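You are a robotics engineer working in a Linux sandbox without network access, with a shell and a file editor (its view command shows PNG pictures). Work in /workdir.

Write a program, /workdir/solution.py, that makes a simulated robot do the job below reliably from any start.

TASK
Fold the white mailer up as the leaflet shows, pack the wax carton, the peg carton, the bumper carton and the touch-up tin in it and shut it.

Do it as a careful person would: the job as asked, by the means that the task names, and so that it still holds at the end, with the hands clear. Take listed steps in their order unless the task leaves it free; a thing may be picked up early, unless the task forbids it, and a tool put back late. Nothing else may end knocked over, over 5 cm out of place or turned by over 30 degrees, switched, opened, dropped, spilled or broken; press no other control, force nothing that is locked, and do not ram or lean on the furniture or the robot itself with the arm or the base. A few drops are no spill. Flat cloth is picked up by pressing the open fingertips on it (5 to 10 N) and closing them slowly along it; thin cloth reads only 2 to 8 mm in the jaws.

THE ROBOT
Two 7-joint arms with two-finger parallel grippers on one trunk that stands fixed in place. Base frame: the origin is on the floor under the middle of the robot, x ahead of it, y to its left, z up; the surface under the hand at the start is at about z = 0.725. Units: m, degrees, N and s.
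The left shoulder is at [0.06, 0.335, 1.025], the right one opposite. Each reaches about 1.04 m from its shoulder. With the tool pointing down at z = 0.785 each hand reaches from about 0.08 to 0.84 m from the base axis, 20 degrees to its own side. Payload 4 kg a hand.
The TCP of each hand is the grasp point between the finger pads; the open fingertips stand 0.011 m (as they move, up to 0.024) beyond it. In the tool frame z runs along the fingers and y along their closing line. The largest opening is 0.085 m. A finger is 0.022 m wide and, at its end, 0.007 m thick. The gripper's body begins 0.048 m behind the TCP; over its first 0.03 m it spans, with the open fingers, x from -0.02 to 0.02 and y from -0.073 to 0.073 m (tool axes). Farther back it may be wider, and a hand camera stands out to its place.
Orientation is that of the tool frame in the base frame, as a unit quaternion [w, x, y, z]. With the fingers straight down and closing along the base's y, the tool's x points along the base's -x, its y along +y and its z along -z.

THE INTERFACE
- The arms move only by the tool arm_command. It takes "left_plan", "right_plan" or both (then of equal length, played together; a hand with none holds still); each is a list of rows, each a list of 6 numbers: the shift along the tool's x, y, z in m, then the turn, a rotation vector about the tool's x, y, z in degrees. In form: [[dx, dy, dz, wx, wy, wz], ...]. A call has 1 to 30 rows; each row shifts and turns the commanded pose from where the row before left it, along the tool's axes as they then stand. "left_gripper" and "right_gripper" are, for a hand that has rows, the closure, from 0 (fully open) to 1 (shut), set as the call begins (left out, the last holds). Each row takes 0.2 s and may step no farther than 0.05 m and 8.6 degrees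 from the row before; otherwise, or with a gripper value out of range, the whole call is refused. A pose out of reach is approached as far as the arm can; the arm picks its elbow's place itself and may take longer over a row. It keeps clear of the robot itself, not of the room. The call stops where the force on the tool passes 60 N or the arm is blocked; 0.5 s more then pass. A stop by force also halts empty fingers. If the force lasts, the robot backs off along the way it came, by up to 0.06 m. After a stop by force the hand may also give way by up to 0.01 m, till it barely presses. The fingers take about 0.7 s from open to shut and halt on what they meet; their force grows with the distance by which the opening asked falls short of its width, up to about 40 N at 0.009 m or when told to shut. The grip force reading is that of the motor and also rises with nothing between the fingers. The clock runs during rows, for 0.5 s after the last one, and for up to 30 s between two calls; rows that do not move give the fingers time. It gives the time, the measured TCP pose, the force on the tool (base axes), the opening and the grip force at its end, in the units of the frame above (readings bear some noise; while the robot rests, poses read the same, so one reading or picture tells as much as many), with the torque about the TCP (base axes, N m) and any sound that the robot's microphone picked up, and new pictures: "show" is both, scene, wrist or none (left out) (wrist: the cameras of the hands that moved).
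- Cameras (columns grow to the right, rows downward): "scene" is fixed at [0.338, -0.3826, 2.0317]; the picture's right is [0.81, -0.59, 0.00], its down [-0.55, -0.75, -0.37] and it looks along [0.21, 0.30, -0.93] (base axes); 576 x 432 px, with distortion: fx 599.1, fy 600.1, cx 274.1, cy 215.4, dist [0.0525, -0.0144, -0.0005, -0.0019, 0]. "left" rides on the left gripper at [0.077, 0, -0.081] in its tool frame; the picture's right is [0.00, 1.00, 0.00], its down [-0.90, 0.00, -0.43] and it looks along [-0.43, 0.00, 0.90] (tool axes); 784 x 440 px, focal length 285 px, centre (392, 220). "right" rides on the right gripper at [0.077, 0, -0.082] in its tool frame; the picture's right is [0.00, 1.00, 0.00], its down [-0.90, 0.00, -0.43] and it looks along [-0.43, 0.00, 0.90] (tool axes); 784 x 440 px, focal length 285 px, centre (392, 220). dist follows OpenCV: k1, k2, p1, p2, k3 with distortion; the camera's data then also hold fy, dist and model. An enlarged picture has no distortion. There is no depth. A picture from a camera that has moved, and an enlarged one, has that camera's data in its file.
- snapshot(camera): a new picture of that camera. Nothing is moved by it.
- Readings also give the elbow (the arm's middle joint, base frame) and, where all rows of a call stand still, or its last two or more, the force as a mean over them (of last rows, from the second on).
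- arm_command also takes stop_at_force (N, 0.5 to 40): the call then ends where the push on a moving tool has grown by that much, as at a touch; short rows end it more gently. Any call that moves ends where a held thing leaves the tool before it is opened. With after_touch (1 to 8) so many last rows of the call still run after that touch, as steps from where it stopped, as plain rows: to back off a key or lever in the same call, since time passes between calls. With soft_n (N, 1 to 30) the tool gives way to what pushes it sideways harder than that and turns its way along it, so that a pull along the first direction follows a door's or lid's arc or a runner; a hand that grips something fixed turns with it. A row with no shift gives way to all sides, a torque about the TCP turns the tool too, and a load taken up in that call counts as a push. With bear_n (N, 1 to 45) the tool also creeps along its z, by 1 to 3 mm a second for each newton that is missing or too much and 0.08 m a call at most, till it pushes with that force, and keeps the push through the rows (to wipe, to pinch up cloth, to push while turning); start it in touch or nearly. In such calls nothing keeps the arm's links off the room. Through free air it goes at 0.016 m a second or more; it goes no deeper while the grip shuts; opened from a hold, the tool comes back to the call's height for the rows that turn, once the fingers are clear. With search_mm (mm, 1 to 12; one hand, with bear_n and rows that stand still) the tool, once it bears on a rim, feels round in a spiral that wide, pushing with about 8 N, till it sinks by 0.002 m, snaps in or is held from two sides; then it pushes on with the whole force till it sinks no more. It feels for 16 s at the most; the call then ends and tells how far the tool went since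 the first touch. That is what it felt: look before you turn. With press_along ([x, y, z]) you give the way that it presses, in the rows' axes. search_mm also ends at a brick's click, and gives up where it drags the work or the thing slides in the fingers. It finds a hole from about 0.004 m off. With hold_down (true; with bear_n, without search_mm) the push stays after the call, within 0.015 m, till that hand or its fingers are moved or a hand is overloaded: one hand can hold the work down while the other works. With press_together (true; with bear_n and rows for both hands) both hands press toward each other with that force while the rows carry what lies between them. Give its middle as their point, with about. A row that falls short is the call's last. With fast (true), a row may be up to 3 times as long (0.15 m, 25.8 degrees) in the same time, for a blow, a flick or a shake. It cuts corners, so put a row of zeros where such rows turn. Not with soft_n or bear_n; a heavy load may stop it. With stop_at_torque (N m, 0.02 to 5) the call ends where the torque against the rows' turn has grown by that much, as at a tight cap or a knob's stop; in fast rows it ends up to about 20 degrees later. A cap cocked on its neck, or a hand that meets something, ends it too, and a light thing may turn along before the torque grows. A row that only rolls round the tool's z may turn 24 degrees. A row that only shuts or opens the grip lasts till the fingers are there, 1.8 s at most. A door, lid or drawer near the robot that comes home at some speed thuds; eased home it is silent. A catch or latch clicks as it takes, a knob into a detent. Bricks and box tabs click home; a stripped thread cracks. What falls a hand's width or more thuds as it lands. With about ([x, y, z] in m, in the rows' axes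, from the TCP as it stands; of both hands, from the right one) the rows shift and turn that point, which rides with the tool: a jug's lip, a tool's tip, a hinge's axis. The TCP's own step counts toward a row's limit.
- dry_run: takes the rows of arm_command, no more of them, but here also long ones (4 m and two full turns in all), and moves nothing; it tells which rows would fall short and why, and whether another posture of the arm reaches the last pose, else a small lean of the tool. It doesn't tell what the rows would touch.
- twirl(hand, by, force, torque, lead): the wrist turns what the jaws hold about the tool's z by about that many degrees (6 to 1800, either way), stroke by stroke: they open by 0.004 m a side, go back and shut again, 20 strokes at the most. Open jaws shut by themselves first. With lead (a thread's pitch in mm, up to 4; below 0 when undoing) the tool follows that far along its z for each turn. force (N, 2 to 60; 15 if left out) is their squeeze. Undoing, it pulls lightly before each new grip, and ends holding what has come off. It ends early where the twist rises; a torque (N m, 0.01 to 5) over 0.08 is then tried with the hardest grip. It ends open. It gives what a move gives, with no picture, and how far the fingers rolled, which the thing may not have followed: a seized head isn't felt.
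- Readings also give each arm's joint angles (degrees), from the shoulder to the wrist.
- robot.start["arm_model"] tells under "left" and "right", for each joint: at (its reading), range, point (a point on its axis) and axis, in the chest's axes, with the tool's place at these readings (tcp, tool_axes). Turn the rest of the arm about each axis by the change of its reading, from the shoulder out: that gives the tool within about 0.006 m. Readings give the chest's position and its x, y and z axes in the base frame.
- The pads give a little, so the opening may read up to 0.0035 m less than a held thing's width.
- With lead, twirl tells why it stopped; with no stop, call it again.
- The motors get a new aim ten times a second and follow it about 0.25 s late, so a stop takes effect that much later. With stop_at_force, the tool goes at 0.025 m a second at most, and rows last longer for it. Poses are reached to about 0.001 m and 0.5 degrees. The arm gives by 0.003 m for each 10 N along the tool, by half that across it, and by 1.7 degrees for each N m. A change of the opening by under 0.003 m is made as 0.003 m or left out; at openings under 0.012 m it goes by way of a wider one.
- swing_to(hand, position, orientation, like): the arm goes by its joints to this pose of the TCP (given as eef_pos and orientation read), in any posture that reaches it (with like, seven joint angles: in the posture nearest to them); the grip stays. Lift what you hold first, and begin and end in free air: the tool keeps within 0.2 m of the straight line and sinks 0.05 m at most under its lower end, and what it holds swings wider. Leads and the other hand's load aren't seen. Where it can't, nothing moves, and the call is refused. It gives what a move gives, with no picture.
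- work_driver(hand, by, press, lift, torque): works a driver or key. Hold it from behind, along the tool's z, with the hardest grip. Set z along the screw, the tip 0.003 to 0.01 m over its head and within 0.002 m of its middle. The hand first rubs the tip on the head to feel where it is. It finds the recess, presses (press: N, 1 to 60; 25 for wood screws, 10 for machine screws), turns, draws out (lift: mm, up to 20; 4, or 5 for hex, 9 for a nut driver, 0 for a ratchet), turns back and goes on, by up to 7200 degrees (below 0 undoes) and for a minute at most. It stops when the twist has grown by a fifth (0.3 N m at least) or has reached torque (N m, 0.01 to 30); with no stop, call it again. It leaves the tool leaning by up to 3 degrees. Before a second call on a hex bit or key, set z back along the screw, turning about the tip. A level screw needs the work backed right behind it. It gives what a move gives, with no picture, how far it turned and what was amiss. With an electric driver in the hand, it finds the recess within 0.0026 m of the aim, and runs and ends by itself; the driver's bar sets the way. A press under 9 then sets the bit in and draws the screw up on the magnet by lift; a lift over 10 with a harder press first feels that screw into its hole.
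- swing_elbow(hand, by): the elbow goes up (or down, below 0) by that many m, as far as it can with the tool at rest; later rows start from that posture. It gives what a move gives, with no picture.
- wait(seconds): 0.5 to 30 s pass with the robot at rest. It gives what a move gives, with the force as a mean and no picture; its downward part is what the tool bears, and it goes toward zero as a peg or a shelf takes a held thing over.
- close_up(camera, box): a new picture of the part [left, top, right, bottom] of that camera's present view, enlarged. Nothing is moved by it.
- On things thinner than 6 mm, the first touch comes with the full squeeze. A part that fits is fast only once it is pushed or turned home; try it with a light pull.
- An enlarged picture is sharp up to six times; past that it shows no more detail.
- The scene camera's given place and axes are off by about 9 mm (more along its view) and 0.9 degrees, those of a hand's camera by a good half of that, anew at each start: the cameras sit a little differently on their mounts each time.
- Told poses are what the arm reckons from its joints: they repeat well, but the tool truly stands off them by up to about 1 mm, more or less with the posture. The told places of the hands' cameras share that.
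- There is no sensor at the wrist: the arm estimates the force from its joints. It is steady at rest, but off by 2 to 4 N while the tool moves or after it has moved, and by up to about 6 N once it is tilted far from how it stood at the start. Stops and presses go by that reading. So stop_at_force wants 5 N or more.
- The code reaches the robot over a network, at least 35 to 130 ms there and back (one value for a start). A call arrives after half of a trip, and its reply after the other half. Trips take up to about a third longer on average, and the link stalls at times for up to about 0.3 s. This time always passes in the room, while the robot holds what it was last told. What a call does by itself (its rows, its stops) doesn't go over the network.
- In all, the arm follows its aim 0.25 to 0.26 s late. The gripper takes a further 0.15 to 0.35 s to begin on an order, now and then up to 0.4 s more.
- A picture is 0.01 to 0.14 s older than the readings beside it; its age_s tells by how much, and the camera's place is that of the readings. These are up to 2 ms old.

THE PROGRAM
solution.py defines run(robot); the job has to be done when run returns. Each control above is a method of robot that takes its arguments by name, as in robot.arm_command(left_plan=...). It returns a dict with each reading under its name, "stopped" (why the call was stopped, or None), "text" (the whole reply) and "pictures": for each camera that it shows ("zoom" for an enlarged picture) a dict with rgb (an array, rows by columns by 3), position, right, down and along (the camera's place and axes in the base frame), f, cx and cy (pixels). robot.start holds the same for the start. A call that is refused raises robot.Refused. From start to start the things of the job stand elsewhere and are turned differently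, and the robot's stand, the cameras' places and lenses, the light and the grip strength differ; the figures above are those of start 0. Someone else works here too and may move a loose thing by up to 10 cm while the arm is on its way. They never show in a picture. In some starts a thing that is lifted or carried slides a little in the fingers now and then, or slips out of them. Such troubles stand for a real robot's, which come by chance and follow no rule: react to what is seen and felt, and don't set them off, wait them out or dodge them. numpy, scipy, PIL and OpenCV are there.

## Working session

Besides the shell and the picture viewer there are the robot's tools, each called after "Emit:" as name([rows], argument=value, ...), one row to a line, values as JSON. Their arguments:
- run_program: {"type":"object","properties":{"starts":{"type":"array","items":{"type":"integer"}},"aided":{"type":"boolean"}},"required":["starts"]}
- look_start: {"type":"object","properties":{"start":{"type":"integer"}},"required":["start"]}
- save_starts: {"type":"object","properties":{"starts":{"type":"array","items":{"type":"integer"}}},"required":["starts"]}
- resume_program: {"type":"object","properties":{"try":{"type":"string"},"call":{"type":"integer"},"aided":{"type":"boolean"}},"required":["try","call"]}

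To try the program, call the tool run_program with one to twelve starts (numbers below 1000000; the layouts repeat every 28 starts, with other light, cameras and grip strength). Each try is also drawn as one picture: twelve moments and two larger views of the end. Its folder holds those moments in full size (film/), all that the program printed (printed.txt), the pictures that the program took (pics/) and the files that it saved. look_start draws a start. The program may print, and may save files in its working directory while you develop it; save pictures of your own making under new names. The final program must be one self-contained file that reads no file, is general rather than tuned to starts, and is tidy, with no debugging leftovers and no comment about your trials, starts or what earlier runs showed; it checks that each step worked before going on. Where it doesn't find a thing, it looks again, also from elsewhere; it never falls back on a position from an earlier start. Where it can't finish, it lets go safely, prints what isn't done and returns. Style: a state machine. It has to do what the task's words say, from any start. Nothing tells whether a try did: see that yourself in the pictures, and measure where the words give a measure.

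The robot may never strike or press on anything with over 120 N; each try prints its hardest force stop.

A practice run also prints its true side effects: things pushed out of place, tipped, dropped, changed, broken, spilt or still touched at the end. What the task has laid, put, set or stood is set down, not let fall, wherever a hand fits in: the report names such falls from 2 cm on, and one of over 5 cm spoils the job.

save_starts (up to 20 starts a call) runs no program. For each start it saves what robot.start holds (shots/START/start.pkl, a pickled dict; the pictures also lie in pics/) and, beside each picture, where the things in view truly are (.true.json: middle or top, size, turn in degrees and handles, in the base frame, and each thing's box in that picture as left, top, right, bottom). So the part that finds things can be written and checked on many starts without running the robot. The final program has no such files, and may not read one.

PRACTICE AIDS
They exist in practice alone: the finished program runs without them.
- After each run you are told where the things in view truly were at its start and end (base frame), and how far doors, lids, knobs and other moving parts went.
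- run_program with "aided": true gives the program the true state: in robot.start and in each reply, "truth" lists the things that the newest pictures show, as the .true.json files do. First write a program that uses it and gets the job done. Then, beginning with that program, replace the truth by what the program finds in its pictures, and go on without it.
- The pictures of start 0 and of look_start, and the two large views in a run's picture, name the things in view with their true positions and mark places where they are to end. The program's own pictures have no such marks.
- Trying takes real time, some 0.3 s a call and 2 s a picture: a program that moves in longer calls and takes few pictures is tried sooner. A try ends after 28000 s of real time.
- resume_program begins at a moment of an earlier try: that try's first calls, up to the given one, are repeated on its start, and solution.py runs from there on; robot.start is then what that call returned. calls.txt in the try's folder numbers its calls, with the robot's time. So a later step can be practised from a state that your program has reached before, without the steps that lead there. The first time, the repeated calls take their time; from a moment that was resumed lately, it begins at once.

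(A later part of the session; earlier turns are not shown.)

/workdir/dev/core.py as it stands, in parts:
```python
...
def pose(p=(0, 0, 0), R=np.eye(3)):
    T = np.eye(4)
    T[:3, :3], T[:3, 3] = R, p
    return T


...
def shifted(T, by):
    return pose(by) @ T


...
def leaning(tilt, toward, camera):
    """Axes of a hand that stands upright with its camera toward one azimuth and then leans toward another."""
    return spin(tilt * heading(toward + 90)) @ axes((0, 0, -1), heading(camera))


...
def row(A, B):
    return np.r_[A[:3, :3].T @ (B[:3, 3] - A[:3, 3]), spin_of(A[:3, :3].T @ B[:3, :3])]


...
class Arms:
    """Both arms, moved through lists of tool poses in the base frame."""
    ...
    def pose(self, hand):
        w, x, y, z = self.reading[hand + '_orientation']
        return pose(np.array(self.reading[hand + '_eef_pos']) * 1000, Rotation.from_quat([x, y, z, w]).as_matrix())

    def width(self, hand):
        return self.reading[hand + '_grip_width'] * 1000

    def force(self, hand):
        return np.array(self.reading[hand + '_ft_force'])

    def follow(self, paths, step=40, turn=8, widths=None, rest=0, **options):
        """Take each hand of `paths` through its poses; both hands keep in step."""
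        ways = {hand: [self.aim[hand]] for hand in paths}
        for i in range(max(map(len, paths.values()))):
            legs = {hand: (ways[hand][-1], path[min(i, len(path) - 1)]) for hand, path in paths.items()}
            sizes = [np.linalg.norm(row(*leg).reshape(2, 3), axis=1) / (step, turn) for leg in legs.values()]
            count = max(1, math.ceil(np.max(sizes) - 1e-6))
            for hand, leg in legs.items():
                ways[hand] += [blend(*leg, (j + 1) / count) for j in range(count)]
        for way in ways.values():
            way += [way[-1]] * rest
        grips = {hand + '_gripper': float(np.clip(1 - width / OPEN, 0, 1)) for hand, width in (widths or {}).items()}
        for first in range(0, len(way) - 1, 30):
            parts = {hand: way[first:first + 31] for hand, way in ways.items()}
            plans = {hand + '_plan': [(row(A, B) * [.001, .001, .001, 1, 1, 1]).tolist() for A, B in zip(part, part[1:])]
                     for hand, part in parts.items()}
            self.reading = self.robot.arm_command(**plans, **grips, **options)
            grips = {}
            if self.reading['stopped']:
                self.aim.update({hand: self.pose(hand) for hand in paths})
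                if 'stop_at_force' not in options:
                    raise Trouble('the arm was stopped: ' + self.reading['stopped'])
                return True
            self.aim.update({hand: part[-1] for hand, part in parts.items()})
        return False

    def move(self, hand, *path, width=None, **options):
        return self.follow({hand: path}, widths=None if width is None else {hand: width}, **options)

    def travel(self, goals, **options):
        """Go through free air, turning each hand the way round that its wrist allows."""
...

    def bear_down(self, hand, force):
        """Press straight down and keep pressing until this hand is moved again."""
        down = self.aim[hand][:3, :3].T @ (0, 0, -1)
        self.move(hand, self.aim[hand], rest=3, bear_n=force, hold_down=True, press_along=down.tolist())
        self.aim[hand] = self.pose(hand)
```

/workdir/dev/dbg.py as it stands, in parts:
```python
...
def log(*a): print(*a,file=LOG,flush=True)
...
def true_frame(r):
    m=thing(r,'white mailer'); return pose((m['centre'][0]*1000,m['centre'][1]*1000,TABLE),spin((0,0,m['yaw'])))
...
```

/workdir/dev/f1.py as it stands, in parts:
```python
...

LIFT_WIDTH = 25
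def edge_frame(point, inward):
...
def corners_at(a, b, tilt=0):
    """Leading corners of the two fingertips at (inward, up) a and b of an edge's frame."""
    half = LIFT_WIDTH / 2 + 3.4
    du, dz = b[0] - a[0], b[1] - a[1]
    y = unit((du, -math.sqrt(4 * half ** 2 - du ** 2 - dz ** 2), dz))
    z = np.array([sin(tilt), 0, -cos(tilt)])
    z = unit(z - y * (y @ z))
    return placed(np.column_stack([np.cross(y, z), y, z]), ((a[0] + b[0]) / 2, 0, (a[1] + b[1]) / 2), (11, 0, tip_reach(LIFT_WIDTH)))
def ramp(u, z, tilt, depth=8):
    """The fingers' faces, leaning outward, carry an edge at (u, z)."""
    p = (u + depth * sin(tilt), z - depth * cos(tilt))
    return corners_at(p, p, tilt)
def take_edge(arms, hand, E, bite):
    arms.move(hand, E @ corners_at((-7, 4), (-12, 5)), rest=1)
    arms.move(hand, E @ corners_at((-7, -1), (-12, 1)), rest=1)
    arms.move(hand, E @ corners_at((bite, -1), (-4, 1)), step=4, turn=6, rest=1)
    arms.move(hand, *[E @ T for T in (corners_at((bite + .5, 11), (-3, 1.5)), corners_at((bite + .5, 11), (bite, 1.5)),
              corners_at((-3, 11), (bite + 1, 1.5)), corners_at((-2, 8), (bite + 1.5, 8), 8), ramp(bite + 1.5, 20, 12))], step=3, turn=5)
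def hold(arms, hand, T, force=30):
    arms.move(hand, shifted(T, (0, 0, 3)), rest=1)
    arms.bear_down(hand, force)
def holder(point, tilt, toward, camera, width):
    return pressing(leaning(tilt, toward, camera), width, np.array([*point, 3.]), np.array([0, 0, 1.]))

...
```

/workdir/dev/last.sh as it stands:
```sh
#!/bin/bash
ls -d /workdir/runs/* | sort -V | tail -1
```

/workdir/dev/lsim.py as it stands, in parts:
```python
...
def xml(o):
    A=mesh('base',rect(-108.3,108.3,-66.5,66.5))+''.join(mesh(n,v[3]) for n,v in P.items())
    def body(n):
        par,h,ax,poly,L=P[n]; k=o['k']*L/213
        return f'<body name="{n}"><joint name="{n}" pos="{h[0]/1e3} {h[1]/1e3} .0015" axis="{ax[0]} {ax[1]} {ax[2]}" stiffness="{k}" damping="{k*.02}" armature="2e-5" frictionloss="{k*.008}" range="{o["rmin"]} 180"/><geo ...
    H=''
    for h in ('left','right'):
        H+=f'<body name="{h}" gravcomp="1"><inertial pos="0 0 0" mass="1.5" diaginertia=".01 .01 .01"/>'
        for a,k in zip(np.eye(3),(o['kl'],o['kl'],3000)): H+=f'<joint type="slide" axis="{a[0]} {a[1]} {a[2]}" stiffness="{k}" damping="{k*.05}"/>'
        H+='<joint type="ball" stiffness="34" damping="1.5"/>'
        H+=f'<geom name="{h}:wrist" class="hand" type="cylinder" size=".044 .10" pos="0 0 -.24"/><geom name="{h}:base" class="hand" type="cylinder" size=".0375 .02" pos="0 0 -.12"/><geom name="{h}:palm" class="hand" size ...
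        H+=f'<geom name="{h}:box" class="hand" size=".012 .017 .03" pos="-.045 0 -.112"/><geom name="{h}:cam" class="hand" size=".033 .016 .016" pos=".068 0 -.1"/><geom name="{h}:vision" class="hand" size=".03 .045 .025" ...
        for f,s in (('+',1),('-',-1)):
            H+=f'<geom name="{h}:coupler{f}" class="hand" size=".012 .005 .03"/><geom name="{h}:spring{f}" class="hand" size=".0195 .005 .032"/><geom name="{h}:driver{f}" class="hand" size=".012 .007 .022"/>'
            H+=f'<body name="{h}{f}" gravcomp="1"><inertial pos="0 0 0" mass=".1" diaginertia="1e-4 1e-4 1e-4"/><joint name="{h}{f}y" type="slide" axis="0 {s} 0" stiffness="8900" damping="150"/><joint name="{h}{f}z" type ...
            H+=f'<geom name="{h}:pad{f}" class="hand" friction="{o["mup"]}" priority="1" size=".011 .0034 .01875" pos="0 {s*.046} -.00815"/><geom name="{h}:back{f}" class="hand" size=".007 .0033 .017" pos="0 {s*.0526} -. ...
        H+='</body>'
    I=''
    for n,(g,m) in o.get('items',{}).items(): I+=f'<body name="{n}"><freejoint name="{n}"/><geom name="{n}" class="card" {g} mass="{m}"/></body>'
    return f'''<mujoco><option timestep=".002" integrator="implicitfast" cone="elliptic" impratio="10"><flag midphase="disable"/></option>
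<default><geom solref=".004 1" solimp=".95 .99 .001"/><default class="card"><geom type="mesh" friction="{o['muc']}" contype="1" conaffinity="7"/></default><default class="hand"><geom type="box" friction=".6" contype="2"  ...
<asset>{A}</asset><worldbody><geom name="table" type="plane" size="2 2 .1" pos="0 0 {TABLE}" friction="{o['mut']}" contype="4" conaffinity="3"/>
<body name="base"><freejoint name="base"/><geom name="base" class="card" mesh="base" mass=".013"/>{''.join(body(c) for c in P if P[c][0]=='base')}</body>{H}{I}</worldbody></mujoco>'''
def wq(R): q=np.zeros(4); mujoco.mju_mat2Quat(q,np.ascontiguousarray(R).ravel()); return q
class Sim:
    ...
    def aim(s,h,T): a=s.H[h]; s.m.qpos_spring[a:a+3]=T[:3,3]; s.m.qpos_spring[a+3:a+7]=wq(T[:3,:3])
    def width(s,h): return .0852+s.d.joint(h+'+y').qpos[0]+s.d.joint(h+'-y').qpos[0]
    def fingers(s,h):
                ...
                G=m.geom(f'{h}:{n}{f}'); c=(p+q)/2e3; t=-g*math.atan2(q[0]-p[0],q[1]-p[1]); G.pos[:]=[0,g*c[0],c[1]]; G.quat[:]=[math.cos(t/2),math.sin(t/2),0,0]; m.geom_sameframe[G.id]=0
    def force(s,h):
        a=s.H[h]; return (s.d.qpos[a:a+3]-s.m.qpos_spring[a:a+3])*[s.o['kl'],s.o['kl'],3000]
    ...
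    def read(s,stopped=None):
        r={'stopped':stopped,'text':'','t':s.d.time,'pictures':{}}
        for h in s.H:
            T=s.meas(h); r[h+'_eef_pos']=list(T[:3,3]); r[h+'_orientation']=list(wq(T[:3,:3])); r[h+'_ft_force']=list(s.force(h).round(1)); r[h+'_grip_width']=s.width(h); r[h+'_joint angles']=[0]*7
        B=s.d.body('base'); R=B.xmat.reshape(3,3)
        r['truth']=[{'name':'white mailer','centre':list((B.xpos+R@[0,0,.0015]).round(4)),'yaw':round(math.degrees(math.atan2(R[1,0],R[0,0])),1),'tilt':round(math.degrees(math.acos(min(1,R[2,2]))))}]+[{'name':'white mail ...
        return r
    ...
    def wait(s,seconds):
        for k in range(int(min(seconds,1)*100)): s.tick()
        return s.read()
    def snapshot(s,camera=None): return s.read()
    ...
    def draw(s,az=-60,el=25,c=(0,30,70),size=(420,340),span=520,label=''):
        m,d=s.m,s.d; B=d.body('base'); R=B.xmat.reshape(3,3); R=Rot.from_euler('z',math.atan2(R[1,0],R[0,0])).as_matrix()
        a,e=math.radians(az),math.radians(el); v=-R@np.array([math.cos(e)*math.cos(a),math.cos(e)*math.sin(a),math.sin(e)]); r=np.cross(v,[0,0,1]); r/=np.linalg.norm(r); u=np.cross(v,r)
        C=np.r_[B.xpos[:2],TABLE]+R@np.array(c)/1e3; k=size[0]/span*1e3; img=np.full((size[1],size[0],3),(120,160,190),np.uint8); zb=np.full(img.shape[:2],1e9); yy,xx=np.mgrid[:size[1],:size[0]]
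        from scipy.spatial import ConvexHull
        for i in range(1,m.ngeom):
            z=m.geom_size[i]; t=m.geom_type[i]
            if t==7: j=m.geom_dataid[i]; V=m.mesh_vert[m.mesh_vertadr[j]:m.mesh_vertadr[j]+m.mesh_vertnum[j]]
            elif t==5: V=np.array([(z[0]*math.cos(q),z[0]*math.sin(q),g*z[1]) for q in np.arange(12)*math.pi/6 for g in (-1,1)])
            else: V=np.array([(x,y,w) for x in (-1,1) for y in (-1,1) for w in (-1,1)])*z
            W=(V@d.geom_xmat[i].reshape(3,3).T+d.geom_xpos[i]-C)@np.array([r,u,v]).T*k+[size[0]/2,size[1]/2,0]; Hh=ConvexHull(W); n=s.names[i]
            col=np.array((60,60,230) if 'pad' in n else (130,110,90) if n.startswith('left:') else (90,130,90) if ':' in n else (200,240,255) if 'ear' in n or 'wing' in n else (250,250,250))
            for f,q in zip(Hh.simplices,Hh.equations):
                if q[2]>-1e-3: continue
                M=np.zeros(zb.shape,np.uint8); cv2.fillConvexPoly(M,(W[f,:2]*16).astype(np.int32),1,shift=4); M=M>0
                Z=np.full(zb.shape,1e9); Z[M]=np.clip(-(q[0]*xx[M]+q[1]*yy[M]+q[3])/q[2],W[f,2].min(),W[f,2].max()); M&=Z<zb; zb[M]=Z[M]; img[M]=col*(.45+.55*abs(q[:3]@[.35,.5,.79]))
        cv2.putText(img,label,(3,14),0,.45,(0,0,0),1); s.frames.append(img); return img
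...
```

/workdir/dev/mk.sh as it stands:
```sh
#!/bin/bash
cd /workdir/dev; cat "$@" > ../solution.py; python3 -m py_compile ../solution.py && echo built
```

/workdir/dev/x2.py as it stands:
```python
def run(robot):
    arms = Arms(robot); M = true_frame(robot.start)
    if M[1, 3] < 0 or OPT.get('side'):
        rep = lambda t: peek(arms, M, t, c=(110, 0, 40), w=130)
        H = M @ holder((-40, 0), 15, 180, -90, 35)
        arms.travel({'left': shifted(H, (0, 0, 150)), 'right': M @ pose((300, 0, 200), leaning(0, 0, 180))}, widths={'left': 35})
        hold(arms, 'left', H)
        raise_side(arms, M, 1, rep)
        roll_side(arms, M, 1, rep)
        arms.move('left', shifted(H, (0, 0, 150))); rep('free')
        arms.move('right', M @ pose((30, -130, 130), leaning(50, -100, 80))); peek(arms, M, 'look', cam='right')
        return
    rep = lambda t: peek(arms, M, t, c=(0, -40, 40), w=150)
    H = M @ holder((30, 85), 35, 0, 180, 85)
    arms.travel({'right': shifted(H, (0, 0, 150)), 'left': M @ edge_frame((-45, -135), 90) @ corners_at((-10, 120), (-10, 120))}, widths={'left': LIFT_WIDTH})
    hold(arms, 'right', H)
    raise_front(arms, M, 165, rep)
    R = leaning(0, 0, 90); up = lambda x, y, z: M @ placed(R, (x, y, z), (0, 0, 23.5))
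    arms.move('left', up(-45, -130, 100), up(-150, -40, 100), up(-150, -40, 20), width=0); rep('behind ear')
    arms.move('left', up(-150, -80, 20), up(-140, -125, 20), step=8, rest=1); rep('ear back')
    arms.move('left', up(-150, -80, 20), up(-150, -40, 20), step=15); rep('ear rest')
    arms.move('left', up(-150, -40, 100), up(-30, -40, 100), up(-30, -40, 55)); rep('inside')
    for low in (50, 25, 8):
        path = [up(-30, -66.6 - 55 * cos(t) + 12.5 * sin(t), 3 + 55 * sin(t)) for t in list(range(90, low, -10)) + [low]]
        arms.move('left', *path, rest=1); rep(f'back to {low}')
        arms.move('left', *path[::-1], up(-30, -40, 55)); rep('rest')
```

View /tmp/a.png

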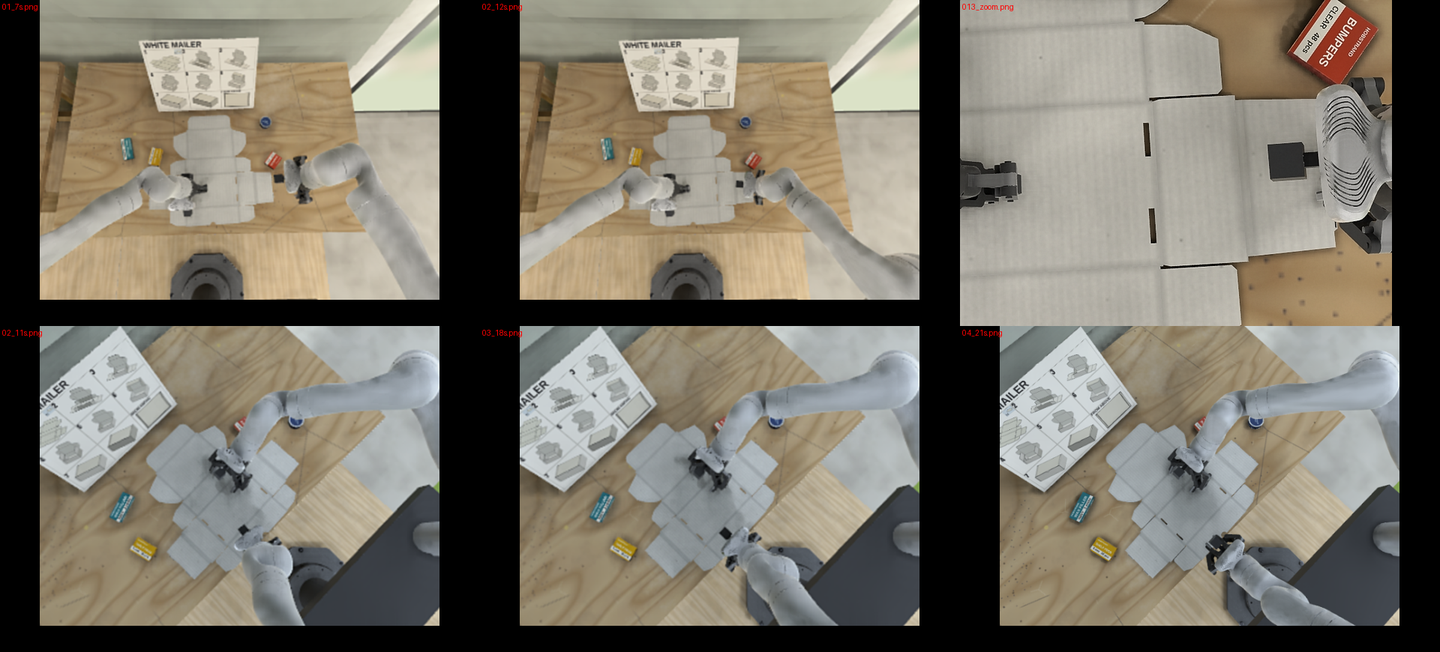

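```bash
cd /workdir/dev && cat > x3.py <<'EOF'
def run(robot):
    arms = Arms(robot); M = true_frame(robot.start)
    arms.travel({'left': M @ pose((-200, 0, 200), leaning(0, 0, -90)), 'right': M @ pose((300, 0, 200), leaning(0, 0, -90))})
    def rep(t, H):
        d = (M[:3, :3].T @ (arms.pose('left') - H)[:3, 3]); w = row(H, arms.pose('left'))[3:]
        log('  ', t, 'd', d, 'rot', w, 'F', M[:3, :3].T @ arms.force('left'), 'w %.1f' % arms.width('left'), 't %.1f' % arms.reading['t'])
    for mode, cfg in (('bear', (15, 180, -90, 35)), ('plain', (15, 180, -90, 35)), ('bear', (0, 180, -90, 35)), ('plain', (0, 180, -90, 35)), ('bear', (25, 180, 0, 35)), ('plain', (25, 180, 0, 35))):
        r = robot.snapshot(camera='scene'); M = true_frame(r); log(mode, cfg, M[:3, 3])
        H = M @ holder((-40, 0), *cfg)
        arms.travel({'left': shifted(H, (0, 0, 50))}, widths={'left': cfg[3]})
        arms.move('left', shifted(H, (0, 0, 3)), rest=2); rep('above', H)
        if mode == 'bear': arms.bear_down('left', 25)
        else: arms.move('left', shifted(H, (0, 0, -8)), step=3, rest=1)
        rep('down', H)
        for s in (1, 3):
            arms.reading = robot.wait(seconds=s); rep('wait', H)
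        arms.move('right', shifted(arms.aim['right'], (0, 0, 30)), arms.aim['right'], step=8); rep('other', H)
        try: arms.move('left', shifted(H, (0, 0, 50)))
        except Trouble as e: log('   ', e)
    r = robot.snapshot(camera='scene'); log(true_frame(r)[:3, 3])
EOF
./mk.sh core.py dbg.py f1.py x3.py
```

```text
built
```

Emit:
run_program(starts=[23], aided=true)

```text
start 23: the program crashed; ended at 41 s after 27 calls; force stops 0; side effects: none; picture: runs/017_start23/film.png
truly, at the start (base frame, m): white mailer middle [0.572, -0.053, 0.726], turned -88.0 degrees; wax carton middle [0.752, 0.289, 0.733], turned -166.0 degrees; white mailer inside top [0.576, -0.053, 0.728], turned -88.0 degrees; peg carton middle [0.716, 0.172, 0.735], turned 169.0 degrees; bumper carton middle [0.694, -0.319, 0.734], turned 143.0 degrees; touch-up tin middle [0.863, -0.296, 0.737], turned 59.0 degrees; white mailer left inner wall middle [0.563, 0.164, 0.726], turned to 0.0 degrees (shut 90.0, open 0.0); white mailer left wall top middle [0.565, 0.127, 0.726], turned to 0.0 degrees (shut 90.0, open 0.0); white mailer left outer wall middle [0.566, 0.089, 0.726], turned to 0.0 degrees (shut 90.0, open 0.0); white mailer left front ear middle [0.467, 0.078, 0.726], turned to -0.0 degrees (shut 90.0, open 0.0); white mailer left back ear middle [0.665, 0.086, 0.726], turned to 0.0 degrees (shut 90.0, open 0.0); white mailer front wall middle [0.471, -0.057, 0.726], turned to 0.0 degrees (shut 90.0, open 0.0); white mailer right front ear middle [0.478, -0.192, 0.726], turned to -0.0 degrees (shut 90.0, open 0.0); white mailer right inner wall middle [0.58, -0.269, 0.726], turned to 0.0 degrees (shut 90.0, open 0.0); white mailer right wall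 top middle [0.579, -0.233, 0.726], turned to 0.0 degrees (shut 90.0, open 0.0); white mailer right outer wall middle [0.577, -0.195, 0.726], turned to 0.0 degrees (shut 90.0, open 0.0)
truly, at the end (base frame, m): white mailer middle [0.575, -0.064, 0.727], turned -88.0 degrees; wax carton middle [0.752, 0.289, 0.733], turned -166.0 degrees; white mailer inside top [0.579, -0.064, 0.728], turned -88.0 degrees; peg carton middle [0.716, 0.172, 0.735], turned 169.0 degrees; bumper carton middle [0.694, -0.319, 0.734], turned 143.0 degrees; touch-up tin middle [0.863, -0.296, 0.737], turned 59.0 degrees; white mailer left outer wall middle [0.569, 0.078, 0.727], turned to 0.0 degrees (shut 90.0, open 0.0); white mailer front wall middle [0.475, -0.069, 0.727], turned to 0.0 degrees (shut 90.0, open 0.0); white mailer back wall middle [0.676, -0.06, 0.727], turned to -0.0 degrees (shut 90.0, open 0.0); white mailer left front ear middle [0.47, 0.066, 0.727], turned to 0.0 degrees (shut 90.0, open 0.0); white mailer left back ear middle [0.668, 0.075, 0.727], turned to 0.0 degrees (shut 90.0, open 0.0); white mailer left wall top middle [0.567, 0.115, 0.727], turned to -0.0 degrees (shut 90.0, open 0.0); white mailer left inner wall middle [0.566, 0.152, 0.727], turned to -0.0 degrees (shut 90.0, open 0.0); white mailer right outer wall middle [0.581, -0.207, 0.727], turned to 0.0 degrees (shut 90.0, open 0.0); white mailer right front ear middle [0.482, -0.204, 0.727], turned to 0.0 degrees (shut 90.0, open 0.0); white mailer right inner wall middle [0.585, -0.281, 0.727], turned to -0.0 degrees (shut 90.0, open 0.0)
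truly, parts that move: white mailer left inner wall turns from 90 (shut) to 0 (open) degrees: 0 at the start, 0 to 0 on the way, -0 at the end; white mailer left wall top turns from 90 (shut) to 0 (open) degrees: 0 at the start, 0 to 0 on the way, -0 at the end; white mailer left outer wall turns from 90 (shut) to 0 (open) degrees: 0 at the start, 0 to 0 on the way, 0 at the end; white mailer left front ear turns from 90 (shut) to 0 (open) degrees: -0 at the start, -0 to -0 on the way, 0 at the end; white mailer left back ear turns from 90 (shut) to 0 (open) degrees: 0 at the start, 0 to 0 on the way, 0 at the end; white mailer front wall turns from 90 (shut) to 0 (open) degrees: 0 at the start, 0 to 0 on the way, 0 at the end; white mailer right front ear turns from 90 (shut) to 0 (open) degrees: -0 at the start, -0 to -0 on the way, 0 at the end; white mailer right inner wall turns from 90 (shut) to 0 (open) degrees: 0 at the start, 0 to 0 on the way, -0 at the end
Traceback (most recent call last):
  File "solution.py", line 325, in run
    arms.travel({'left': shifted(H, (0, 0, 50))}, widths={'left': cfg[3]})
    ~~~~~~~~~~~^^^^^^^^^^^^^^^^^^^^^^^^^^^^^^^^^^^^^^^^^^^^^^^^^^^^^^^^^^^
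  File "solution.py", line 170, in travel
    raise Trouble(f'the {hand} hand did not reach its place')
<run_path>.Trouble: the left hand did not reach its place
```

```bash
cd /workdir/runs; cat $(../dev/last.sh)/log.txt | cut -c1-200
```

```text
bear (15, 180, -90, 35) [572. -53. 725.]
   above d [-0.1 -0.8  2.7] rot [-0.1  0.1  0.1] F [-0.3 -0.8 -0.6] w 34.7 t 4.8
   down d [ -1.4   2.8 -10.2] rot [-0.3 -0.3 -0. ] F [-5.3  1.1 12. ] w 37.5 t 6.3
   wait d [  2.4   2.4 -11.6] rot [ 0.8 -0.4 -0. ] F [-2.3 -3.4 23.9] w 39.1 t 7.9
   wait d [  2.5   2.5 -11.6] rot [ 0.8 -0.4 -0. ] F [-2.3 -3.3 24. ] w 39.1 t 11.5
   other d [  2.5   2.5 -11.6] rot [ 0.8 -0.4 -0. ] F [-2.2 -3.2 23.9] w 39.1 t 13.7
    the arm was stopped: stopped in row 2 (left hand): the held thing left the tool; the commanded pose is now the measured one
plain (15, 180, -90, 35) [574. -63. 725.]
   above d [ 0.  -0.6  3.4] rot [0.3 0.2 0. ] F [ 1.4  0.7 -1.3] w 34.0 t 17.2
   down d [-1.   0.1 -2.5] rot [-0.2  0.  -0.1] F [-2.9 -1.4  9.9] w 34.7 t 18.8
   wait d [-0.9  0.6 -2.7] rot [-0.2 -0.1 -0.2] F [-2.3 -0.9 10.2] w 34.7 t 20.4
   wait d [-0.9  0.6 -2.8] rot [-0.2 -0.1 -0.2] F [-2.4 -0.8 10.1] w 34.7 t 24.1
   other d [-0.8  0.8 -3.1] rot [-0.2 -0.1 -0.2] F [-2.7 -0.5 10.1] w 34.7 t 26.3
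bear (0, 180, -90, 35) [575. -64. 725.]
   above d [-0.1 -0.1  2.9] rot [ 0.1  0.  -0.2] F [0.7 2.3 0.6] w 34.0 t 30.3
   down d [ 1.6  0.7 -0.8] rot [ 0.  -0.3 -0.2] F [-3.4 -5.2 23.9] w 35.7 t 31.7
   wait d [ 1.7  0.7 -0.8] rot [-0.1 -0.3 -0.2] F [-3.4 -5.2 24.2] w 35.7 t 33.4
   wait d [ 1.7  0.8 -0.8] rot [-0.1 -0.3 -0.2] F [-3.4 -5.1 24.1] w 35.7 t 37.0
   other d [ 1.7  0.8 -0.8] rot [ 0.  -0.3 -0.2] F [-3.5 -5.1 24.1] w 35.7 t 39.2
plain (0, 180, -90, 35) [575. -64. 725.]
```

```bash
cd /workdir/dev && python3 - <<'EOF'
s=open('lsim.py').read()
a=s.index("        for f,s in (('+',1),('-',-1)):"); b=s.index("        H+='</body>'\n")
s=s[:a]+'''        for f,q in (('+','1 0 0 0'),('-','0 0 0 1')):
            lim='solimplimit=".95 .99 .001" solreflimit=".005 1" axis="1 0 0"'; J='<inertial pos="0 0 0" mass=".02" diaginertia="4e-6 4e-6 4e-6"/>'
            H+=f\'\'\'<body pos="0 0 -.1388" quat="{q}"><body pos="0 .0306 .0549" gravcomp="1">{J}<joint name="{h}{f}d" range="0 46" armature=".005" damping=".1" {lim}/><geom name="{h}:driver{f}" class="hand" size=".012 .007" fromto="0 0 0 0 .036 -.004"/>
<body name="{h}{f}c" pos="0 .0315 -.00376" gravcomp="1">{J}<joint range="-90 0" armature=".001" {lim}/><geom name="{h}:coupler{f}" class="hand" size=".012 .006" fromto="0 0 -.005 0 .0061 .052"/></body></body>
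<body pos="0 .0132 .0609" gravcomp="1">{J}<joint range="-17 46" armature=".001" stiffness=".05" springref="150" damping=".00125" axis="1 0 0"/><geom name="{h}:spring{f}" class="hand" size=".0195 .005" fromto="0 0 0 0 .039 .046"/>
<body name="{h}{f}f" pos="0 .055 .0375" gravcomp="1">{J}<joint range="-50 50" armature=".001" pos="0 -.018 .0065" {lim}/><geom name="{h}:knuckle{f}" class="hand" size=".013 .014 .0075" pos="0 -.0082 .0024"/>
<geom name="{h}:pad{f}" class="hand" friction="{o["mup"]}" priority="1" size=".011 .0034 .01875" pos="0 -.0222 .03227"/><geom name="{h}:back{f}" class="hand" size=".007 .0033 .017" pos="0 -.0156 .028"/></body></body></body>\'\'\'
            Q+=f'<connect anchor="0 0 0" body1="{h}{f}f" body2="{h}{f}c" solimp=".95 .99 .001" solref=".005 1"/>'
        Q+=f'<joint joint1="{h}+d" joint2="{h}-d" solimp=".95 .99 .001" solref=".005 1"/>'
        U+=f'<position joint="{h}+d" kp="50" kv="3" forcerange="-4.5 4.5"/>'
'''+s[b:]
s=s.replace("    H=''\n","    H=Q=U=''\n").replace("{H}{I}</worldbody>","{H}{I}</worldbody><equality>{Q}</equality><actuator>{U}</actuator>").replace('<default class="hand"><geom type="box" friction=".6" contype="2" conaffinity="5"/>','<default class="hand"><geom type="box" friction=".6" contype="2" conaffinity="5"/>')
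s=s.replace('''<geom name="{h}:pad{f}" class="hand"''','''<geom name="{h}:pad{f}" class="hand" contype="{10 if f=='+' else 2}" conaffinity="{5 if f=='+' else 13}"''')
a=s.index("    def width(s,h)"); b=s.index("    def force(s,h)")
s=s[:a]+'''    def width(s,h): return np.linalg.norm(s.d.geom(h+':pad+').xpos-s.d.geom(h+':pad-').xpos)-.0068
    def fingers(s,h): s.d.ctrl[int(h=='right')]=math.atan2(37,44)-math.asin((s.w[h]*500-5.6)/57.5) if s.w[h]>.001 else .9
'''+s[b:]
s=s.replace('<flag midphase="disable"/>','').replace("for i in range(1,m.ngeom):","for i in range(1,m.ngeom):")
open('lsim.py','w').write(s)
s=open('core.py').read()
s=s.replace("""        for first in range(0, len(way) - 1, 30):""","""        for first in range(0, len(way) - 1, 30):""")
open('core.py','w').write(s)
EOF
python3 lrun.py "centre=(.54,.03)" core.py dbg.py f1.py x2.py | head -3; python3 lrun.py "side=1" core.py dbg.py f1.py x2.py | head -3
```

```text
55 | 542 29 0 -90.9  FW=52 | r:pad>BW=15 l:pad>FW=11
peak 165 | 543 30 0 -91.1  FW=138 LFE=-4 RFE=-4 | l:pad>FW=25 r:pad>BW=18 ROW>RFE=5 LFE>base=63 RFE>base=63 LOW>LFE=5 r:coupler>FW=20 l:back>FW=5
rest | 543 30 0 -91.1  FW=42 | LFE>base=7 RFE>base=7 l:back>FW=3 l:pad>FW=4 LOW>LFE=2 ROW>RFE=2 r:pad>BW=15
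edge | 530 2 0 -90.1  ROW=6 RWT=5 RIW=4 | l:back>base=12 l:knuckle>LOW=4 r:pad>RIW=6
ramp | 530 2 0 -90.1  ROW=29 RWT=11 RIW=9 | l:back>base=12 l:knuckle>LOW=3 r:pad>RIW=1
hook | 530 2 0 -90.0  ROW=42 RWT=66 RIW=56 | l:back>base=12 l:knuckle>LOW=3 r:pad>RIW=1
```

```bash
cd /workdir/dev && python3 - <<'EOF'
s=open('f1.py').read()
a=s.index('def take_edge'); b=s.index('def holder')
s=s[:a]+'''def take_edge(arms, hand, E, bite):
    b = bite
    arms.move(hand, E @ corners_at((-7, 4), (-11, 5)), rest=1)
    arms.move(hand, E @ corners_at((-7, -1), (-11, 1)), rest=1)
    arms.move(hand, E @ corners_at((b, -1), (b - 4, 1)), step=4, turn=6, rest=1)
    arms.move(hand, *[E @ T for T in (corners_at((b + .5, 11), (b - 4, 1.5)), corners_at((b + .5, 11), (b + .5, 1.5)),
              corners_at((b - 3, 11), (b + 1, 1.5)), corners_at((b - 2, 8), (b + 1.5, 8), 8), ramp(b + 1.5, 20, 12))], step=3, turn=4)
def hold(arms, hand, T, depth=11):
    arms.move(hand, shifted(T, (0, 0, 3)), rest=1)
    arms.move(hand, shifted(T, (0, 0, -depth)), step=4, rest=1)
'''+s[b:]
s=s.replace('LIFT_WIDTH = 25','LIFT_WIDTH = 32')
open('f1.py','w').write(s)
s=open('x2.py').read()
s=s.replace("holder((-40, 0), 15, 180, -90, 35)","holder((-40, 0), 0, 180, -90, 35)")
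open('x2.py','w').write(s)
s=open('core.py').read()
a=s.index("    def bear_down"); s=s[:a].rstrip()+'\n'
open('core.py','w').write(s)
EOF
python3 lrun.py "centre=(.54,.03)" core.py dbg.py f1.py x2.py | head -3; python3 lrun.py "side=1" core.py dbg.py f1.py x2.py | cut -c1-150;  ./mk.sh core.py dbg.py f1.py x2.py
```

```text
55 | 545 29 6 -91.4 5 FW=39 BW=5 | r:pad>BW=12 l:pad>FW=6
peak 165 | 569 31 0 -97.1  FW=123 | l:pad>FW=10 r:pad>BW=4 ROW>RFE=1 LFE>base=1 RFE>base=1 LOW>LFE=1 r:coupler>FW=4
rest | 570 30 0 -97.0  FW=69 | l:pad>FW=5 r:pad>BW=3
edge | 530 2 0 -90.1  ROW=5 RWT=5 RIW=5 | r:pad>RIW=4
ramp | 530 2 0 -90.1  ROW=28 RWT=12 RIW=10 | r:pad>RIW=1
hook | 530 2 0 -90.1  ROW=43 RWT=66 RIW=56 | r:pad>RIW=1
rest | 530 2 0 -90.1  ROW=23 RWT=31 RIW=26 | r:pad>RIW=1
corner | 530 2 0 -90.1  ROW=25 RWT=33 RIW=27 | r:spring>RIW=0
55 | 530 2 0 -90.1  ROW=54 RWT=32 RIW=26 | r:spring>RIW=0 r:pad>RWT=1 r:pad>ROW=1
95 | 530 2 2 -90.1 1 ROW=96 RWT=32 RIW=26 | r:pad>ROW=2
rest | 530 2 0 -90.1  ROW=48 RWT=32 RIW=26 | r:pad>ROW=2
first | 530 2 0 -90.1  ROW=53 RWT=45 RIW=39 | r:pad>RIW=0
phi90 | 530 2 0 -90.1  ROW=87 RWT=50 RIW=42 | r:pad>RIW=1 r:pad>ROW=1
phi100 | 530 2 0 -90.1  ROW=86 RWT=56 RIW=47 | r:pad>ROW=1 r:pad>RIW=1
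phi130 w38.3 | 530 2 0 -90.1  ROW=88 RWT=69 RIW=62 | r:pad>ROW=3 r:pad>RIW=2
phi150 w27.6 | 530 2 0 -90.1  ROW=87 RWT=76 RIW=76 | r:pad>ROW=3 r:pad>RIW=2
phi170 w15.3 | 530 2 0 -90.1  ROW=88 RWT=85 RIW=88 | r:pad>ROW=6 r:pad>RIW=3
phi180 w8.6 | 530 2 0 -90.1  ROW=89 RWT=92 RIW=92 | r:pad>ROW=2 r:pad>RIW=2 CLICK right RIW>base=3
shut w7.8  | 530 1 1 -90.0  LBE=3 ROW=88 RWT=92 RIW=91 | r:pad>ROW=78 r:pad>RIW=81 RIW>ROW=15 RIW>base=1
open | 530 1 0 -90.0  ROW=90 RWT=90 RIW=90 | r:pad>ROW=9 r:pad>RIW=5
out | 530 1 0 -90.0  ROW=90 RWT=90 RIW=90 |
free | 530 1 0 -90.0  ROW=90 RWT=90 RIW=90 |
look | 530 1 0 -90.0  ROW=90 RWT=90 RIW=90 |
sim 55 real 13
built
```

Emit:
run_program(starts=[23,25], aided=true)

```text
start 23: the program crashed; ended at 68 s after 50 calls; force stops 0; side effects: kit box right inner is still touched; picture: runs/018_start23/film.png
truly, at the start (base frame, m): white mailer middle [0.572, -0.053, 0.726], turned -88.0 degrees; wax carton middle [0.752, 0.289, 0.733], turned -166.0 degrees; white mailer inside top [0.576, -0.053, 0.728], turned -88.0 degrees; peg carton middle [0.716, 0.172, 0.735], turned 169.0 degrees; bumper carton middle [0.694, -0.319, 0.734], turned 143.0 degrees; touch-up tin middle [0.863, -0.296, 0.737], turned 59.0 degrees; white mailer left inner wall middle [0.563, 0.164, 0.726], turned to 0.0 degrees (shut 90.0, open 0.0); white mailer left wall top middle [0.565, 0.127, 0.726], turned to 0.0 degrees (shut 90.0, open 0.0); white mailer left outer wall middle [0.566, 0.089, 0.726], turned to 0.0 degrees (shut 90.0, open 0.0); white mailer left front ear middle [0.467, 0.078, 0.726], turned to -0.0 degrees (shut 90.0, open 0.0); white mailer left back ear middle [0.665, 0.086, 0.726], turned to 0.0 degrees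 (shut 90.0, open 0.0); white mailer front wall middle [0.471, -0.057, 0.726], turned to 0.0 degrees (shut 90.0, open 0.0); white mailer right front ear middle [0.478, -0.192, 0.726], turned to -0.0 degrees (shut 90.0, open 0.0); white mailer right inner wall middle [0.58, -0.269, 0.726], turned to 0.0 degrees (shut 90.0, open 0.0); white mailer right wall top middle [0.579, -0.233, 0.726], turned to 0.0 degrees (shut 90.0, open 0.0); white mailer right outer wall middle [0.577, -0.195, 0.726], turned to 0.0 degrees (shut 90.0, open 0.0)
truly, at the end (base frame, m): white mailer middle [0.573, -0.053, 0.726], turned -88.0 degrees; wax carton middle [0.752, 0.289, 0.733], turned -166.0 degrees; white mailer inside top [0.577, -0.053, 0.728], turned -88.0 degrees; peg carton middle [0.716, 0.172, 0.735], turned 169.0 degrees; bumper carton middle [0.694, -0.319, 0.734], turned 143.0 degrees; touch-up tin middle [0.863, -0.296, 0.737], turned 59.0 degrees; white mailer right inner wall middle [0.577, -0.14, 0.833], turned to 0.9 degrees (shut 90.0, open 0.0); white mailer right wall top middle [0.577, -0.148, 0.797], turned to 1.1 degrees (shut 90.0, open 0.0); white mailer right outer wall middle [0.577, -0.155, 0.76], turned to 100.3 degrees (shut 90.0, open 0.0); white mailer left outer wall middle [0.567, 0.09, 0.727], turned to 0.0 degrees (shut 90.0, open 0.0); white mailer front wall middle [0.473, -0.057, 0.727], turned to 0.0 degrees (shut 90.0, open 0.0); white mailer back wall middle [0.674, -0.049, 0.727], turned to 0.0 degrees (shut 90.0, open 0.0); white mailer left front ear middle [0.468, 0.078, 0.727], turned to 0.0 degrees (shut 90.0, open 0.0); white mailer left back ear middle [0.667, 0.086, 0.727], turned to 0.0 degrees (shut 90.0, open 0.0); white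 mailer left wall top middle [0.566, 0.127, 0.727], turned to -0.0 degrees (shut 90.0, open 0.0); white mailer right front ear middle [0.479, -0.192, 0.727], turned to 0.0 degrees (shut 90.0, open 0.0)
truly, parts that move: white mailer left inner wall turns from 90 (shut) to 0 (open) degrees: 0 at the start, 0 to 0 on the way, -0 at the end; white mailer left wall top turns from 90 (shut) to 0 (open) degrees: 0 at the start, 0 to 0 on the way, -0 at the end; white mailer left outer wall turns from 90 (shut) to 0 (open) degrees: 0 at the start, 0 to 0 on the way, 0 at the end; white mailer left front ear turns from 90 (shut) to 0 (open) degrees: -0 at the start, -0 to -0 on the way, 0 at the end; white mailer left back ear turns from 90 (shut) to 0 (open) degrees: 0 at the start, 0 to 0 on the way, 0 at the end; white mailer front wall turns from 90 (shut) to 0 (open) degrees: 0 at the start, 0 to 0 on the way, 0 at the end; white mailer right front ear turns from 90 (shut) to 0 (open) degrees: -0 at the start, -0 to -0 on the way, 0 at the end; white mailer right inner wall turns from 90 (shut) to 0 (open) degrees: 0 at the start, -5.7 to 8.5 on the way, 0.9 at the end
Traceback (most recent call last):
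  File "solution.py", line 320, in run
    arms.move('left', shifted(H, (0, 0, 150))); rep('free')
    ~~~~~~~~~^^^^^^^^^^^^^^^^^^^^^^^^^^^^^^^^^
  File "solution.py", line 151, in move
    return self.follow({hand: path}, widths=None if width is None else {hand: width}, **options)
           ~~~~~~~~~~~^^^^^^^^^^^^^^^^^^^^^^^^^^^^^^^^^^^^^^^^^^^^^^^^^^^^^^^^^^^^^^^^^^^^^^^^^^
  File "solution.py", line 145, in follow
    raise Trouble('the arm was stopped: ' + self.reading['stopped'])
<run_path>.Trouble: the arm was stopped: stopped in row 3 (left hand): the held thing left the tool; the commanded pose is now the measured one

start 25: the program ran to its end; ended at 52 s after 34 calls; force stops 0; side effects: kit box is still touched; kit box back is still touched; picture: runs/018_start25/film.png
truly, at the start (base frame, m): white mailer middle [0.541, 0.033, 0.726], turned -87.0 degrees; wax carton middle [0.787, 0.294, 0.733], turned -69.0 degrees; white mailer inside top [0.545, 0.033, 0.728], turned -87.0 degrees; peg carton middle [0.641, 0.329, 0.735], turned -164.0 degrees; bumper carton middle [0.708, -0.175, 0.734], turned 178.0 degrees; touch-up tin middle [0.605, -0.314, 0.737], turned 140.0 degrees; white mailer right inner wall middle [0.554, -0.183, 0.726], turned to 0.0 degrees (shut 90.0, open 0.0); white mailer right wall top middle [0.551, -0.147, 0.726], turned to 0.0 degrees (shut 90.0, open 0.0); white mailer right outer wall middle [0.549, -0.109, 0.726], turned to 0.0 degrees (shut 90.0, open 0.0); white mailer right front ear middle [0.45, -0.108, 0.726], turned to -0.0 degrees (shut 90.0, open 0.0); white mailer left inner wall middle [0.528, 0.249, 0.726], turned to 0.0 degrees (shut 90.0, open 0.0); white mailer left wall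 top middle [0.53, 0.213, 0.726], turned to 0.0 degrees (shut 90.0, open 0.0); white mailer left outer wall middle [0.532, 0.175, 0.726], turned to 0.0 degrees (shut 90.0, open 0.0); white mailer left front ear middle [0.433, 0.162, 0.726], turned to -0.0 degrees (shut 90.0, open 0.0); white mailer right back ear middle [0.648, -0.096, 0.726], turned to 0.0 degrees (shut 90.0, open 0.0); white mailer left back ear middle [0.632, 0.174, 0.726], turned to 0.0 degrees (shut 90.0, open 0.0)
truly, at the end (base frame, m): white mailer middle [0.549, 0.035, 0.726], turned -88.0 degrees; wax carton middle [0.787, 0.294, 0.733], turned -69.0 degrees; white mailer inside top [0.553, 0.035, 0.728], turned -88.0 degrees; peg carton middle [0.641, 0.329, 0.735], turned -164.0 degrees; bumper carton middle [0.708, -0.175, 0.734], turned 178.0 degrees; touch-up tin middle [0.605, -0.314, 0.737], turned 140.0 degrees; white mailer back wall middle [0.65, 0.039, 0.726], turned to -0.0 degrees (shut 90.0, open 0.0); white mailer front wall middle [0.449, 0.032, 0.727], turned to 0.0 degrees (shut 90.0, open 0.0); white mailer right back ear middle [0.653, -0.096, 0.727], turned to 0.0 degrees (shut 90.0, open 0.0); white mailer lid middle [0.749, 0.042, 0.727], turned to 0.0 degrees (shut 90.0, open 0.0); white mailer right outer wall middle [0.554, -0.107, 0.727], turned to 0.3 degrees (shut 90.0, open 0.0); white mailer left front ear middle [0.446, 0.166, 0.727], turned to 0.0 degrees (shut 90.0, open 0.0); white mailer left outer wall middle [0.544, 0.177, 0.727], turned to 0.3 degrees (shut 90.0, open 0.0); white mailer right lid wing middle [0.754, -0.081, 0.727], turned to 0.0 degrees (shut 90.0, open 0.0); white mailer right wall top middle [0.556, -0.145, 0.727], turned to -0.0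 degrees (shut 90.0, open 0.0); white mailer left back ear middle [0.644, 0.173, 0.727], turned to 0.0 degrees (shut 90.0, open 0.0)
truly, parts that move: white mailer right inner wall turns from 90 (shut) to 0 (open) degrees: 0 at the start, 0 to 0 on the way, 0 at the end; white mailer right wall top turns from 90 (shut) to 0 (open) degrees: 0 at the start, 0 to 0 on the way, -0 at the end; white mailer right outer wall turns from 90 (shut) to 0 (open) degrees: 0 at the start, 0 to 0.3 on the way, 0.3 at the end; white mailer right front ear turns from 90 (shut) to 0 (open) degrees: -0 at the start, -0 to -0 on the way, 0 at the end; white mailer left inner wall turns from 90 (shut) to 0 (open) degrees: 0 at the start, 0 to 0 on the way, -0 at the end; white mailer left wall top turns from 90 (shut) to 0 (open) degrees: 0 at the start, 0 to 0 on the way, -0 at the end; white mailer left outer wall turns from 90 (shut) to 0 (open) degrees: 0 at the start, 0 to 0.3 on the way, 0.3 at the end; white mailer left front ear turns from 90 (shut) to 0 (open) degrees: -0 at the start, -0 to -0 on the way, 0 at the end
```

```bash
cd /workdir/runs; for d in $(ls | tail -2); do echo $d; cat $d/log.txt | cut -c1-200; done
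```

```text
018_start23
edge | ([573.0, -53.0, 726.0], -88.0, 0) RIW=3 RWT=4 ROW=3 | lag l[-0.7, -1.3, -10.2] r[-5.3, -0.5, 1.2] F [-3 -3 18] [7 0 0]
ramp | ([573.0, -53.0, 726.0], -88.0, 0) RIW=8 RWT=9 ROW=30 | lag l[-0.8, -1.5, -10.2] F [-2 -2 18] [ 4 -2 -2]
hook | ([573.0, -53.0, 726.0], -88.0, 0) RWT=2 RIW=2 ROW=99 | lag l[-0.8, -1.6, -10.2] r[1.4, -0.0, -1.8] F [-2 -2 18] [ 0 -1  4]
rest | ([573.0, -53.0, 726.0], -88.0, 0) RIW=1 RWT=1 ROW=47 | lag l[-0.8, -1.6, -10.2] F [-2 -2 18] [-1 -1  1]
corner | ([573.0, -53.0, 726.0], -88.0, 0) RWT=1 ROW=54 RIW=1 | lag l[-0.8, -1.6, -10.2] F [-2 -2 17] [ 0 -2 -1]
55 | ([573.0, -53.0, 726.0], -88.0, 0) RWT=1 RIW=1 ROW=57 | lag l[-0.8, -1.6, -10.2] F [-2 -2 18] [1 0 0]
95 | ([573.0, -53.0, 726.0], -88.0, 0) RWT=1 RIW=1 ROW=100 | lag l[-0.8, -1.7, -10.2] r[1.1, 0.1, -0.1] F [-2 -2 17] [3 0 1]
rest | ([573.0, -53.0, 726.0], -88.0, 0) RWT=1 RIW=1 ROW=50 | lag l[-0.8, -1.7, -10.2] r[1.3, 0.2, 0.3] F [-2 -2 18] [ 0 -2  2]
first | ([573.0, -53.0, 726.0], -88.0, 0) RWT=1 RIW=1 ROW=84 | lag l[-0.8, -1.7, -10.2] F [-2 -2 17] [ 2 -1  2]
phi90 | ([573.0, -53.0, 726.0], -88.0, 0) RWT=2 RIW=1 ROW=124 | lag l[-0.8, -1.7, -10.2] F [-2 -2 17] [1 0 2]
phi100 | ([573.0, -53.0, 726.0], -88.0, 0) RWT=1 ROW=128 | lag l[-0.8, -1.7, -10.2] F [-2 -2 17] [ 1 -2  2]
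phi130 w39.1 | ([573.0, -53.0, 726.0], -88.0, 0) RWT=-6 ROW=134 RIW=-6 | lag l[-0.8, -1.7, -10.2] r[1.1, 0.2, -1.3] F [-2 -2 18] [ 0 -2  4]
phi150 w28.1 | ([573.0, -53.0, 726.0], -88.0, 0) RWT=-3 ROW=132 RIW=-3 | lag l[-0.8, -1.8, -10.2] r[0.7, 0.0, -1.3] F [-2 -2 17] [ 1 -1  2]
phi170 w15.6 | ([573.0, -53.0, 726.0], -88.0, 0) ROW=126 RWT=-1 RIW=-1 | lag l[-0.9, -1.8, -10.2] F [-2 -2 17] [1 0 3]
phi180 w9.7 | ([573.0, -53.0, 726.0], -88.0, 0) ROW=119 | lag l[-0.9, -1.8, -10.2] F [-2 -2 17] [1 0 0]
shut w0.0  | ([573.0, -53.0, 726.0], -88.0, 0) ROW=118 RWT=2 RIW=1 | lag l[-0.9, -1.8, -10.2] F [-2 -2 17] [ 2 -1  0]
open | ([573.0, -53.0, 726.0], -88.0, 0) ROW=129 | lag l[-0.9, -1.8, -10.2] F [-2 -2 17] [ 3 -1  1]
out | ([573.0, -53.0, 726.0], -88.0, 0) RWT=1 ROW=100 | lag l[-0.9, -1.8, -10.2] F [-2 -2 17] [ 1 -1  0]
018_start25
55 | ([549.0, 35.0, 726.0], -88.0, 0)  | lag r[1.1, -4.5, -10.3] F [0 0 0] [-1 -3 12]
peak 165 | ([549.0, 35.0, 726.0], -88.0, 0)  | lag r[1.1, -4.5, -10.3] F [1 2 2] [-1 -3 12]
rest | ([549.0, 35.0, 726.0], -88.0, 0)  | lag l[0.3, 1.2, -0.1] r[1.1, -4.5, -10.3] F [2 1 0] [-2 -3 12]
behind ear | ([549.0, 35.0, 726.0], -88.0, 0)  | lag l[0.8, 1.1, 0.2] r[1.1, -4.5, -10.3] F [1 1 1] [-1 -3 12]
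ear back | ([549.0, 35.0, 726.0], -88.0, 0)  | lag l[-0.1, 1.3, -0.8] r[1.1, -4.5, -10.3] F [ 0 -1  0] [-1 -3 12]
ear rest | ([549.0, 35.0, 726.0], -88.0, 0)  | lag r[1.1, -4.5, -10.3] F [0 1 1] [-1 -3 12]
inside | ([549.0, 35.0, 726.0], -88.0, 0)  | lag l[-0.1, 1.1, -0.6] r[1.1, -4.5, -10.3] F [-1  2  1] [-1 -3 12]
back to 50 | ([549.0, 35.0, 726.0], -88.0, 0)  | lag r[1.1, -4.5, -10.3] F [-1  0  2] [-1 -3 12]
rest | ([549.0, 35.0, 726.0], -88.0, 0)  | lag r[1.1, -4.5, -10.3] F [0 0 1] [-1 -3 13]
back to 25 | ([549.0, 35.0, 726.0], -88.0, 0)  | lag l[0.5, 1.4, 0.7] r[1.1, -4.5, -10.3] F [1 0 0] [-1 -3 12]
rest | ([549.0, 35.0, 726.0], -88.0, 0)  | lag r[1.2, -4.4, -10.3] F [-1  2  1] [-1 -3 12]
back to 8 | ([549.0, 35.0, 726.0], -88.0, 0)  | lag l[-0.2, 1.2, -0.4] r[1.2, -4.4, -10.3] F [0 0 2] [-1 -3 12]
rest | ([549.0, 35.0, 726.0], -88.0, 0)  | lag l[1.2, 0.6, 0.7] r[1.2, -4.4, -10.3] F [-1  0  1] [-1 -3 12]
```

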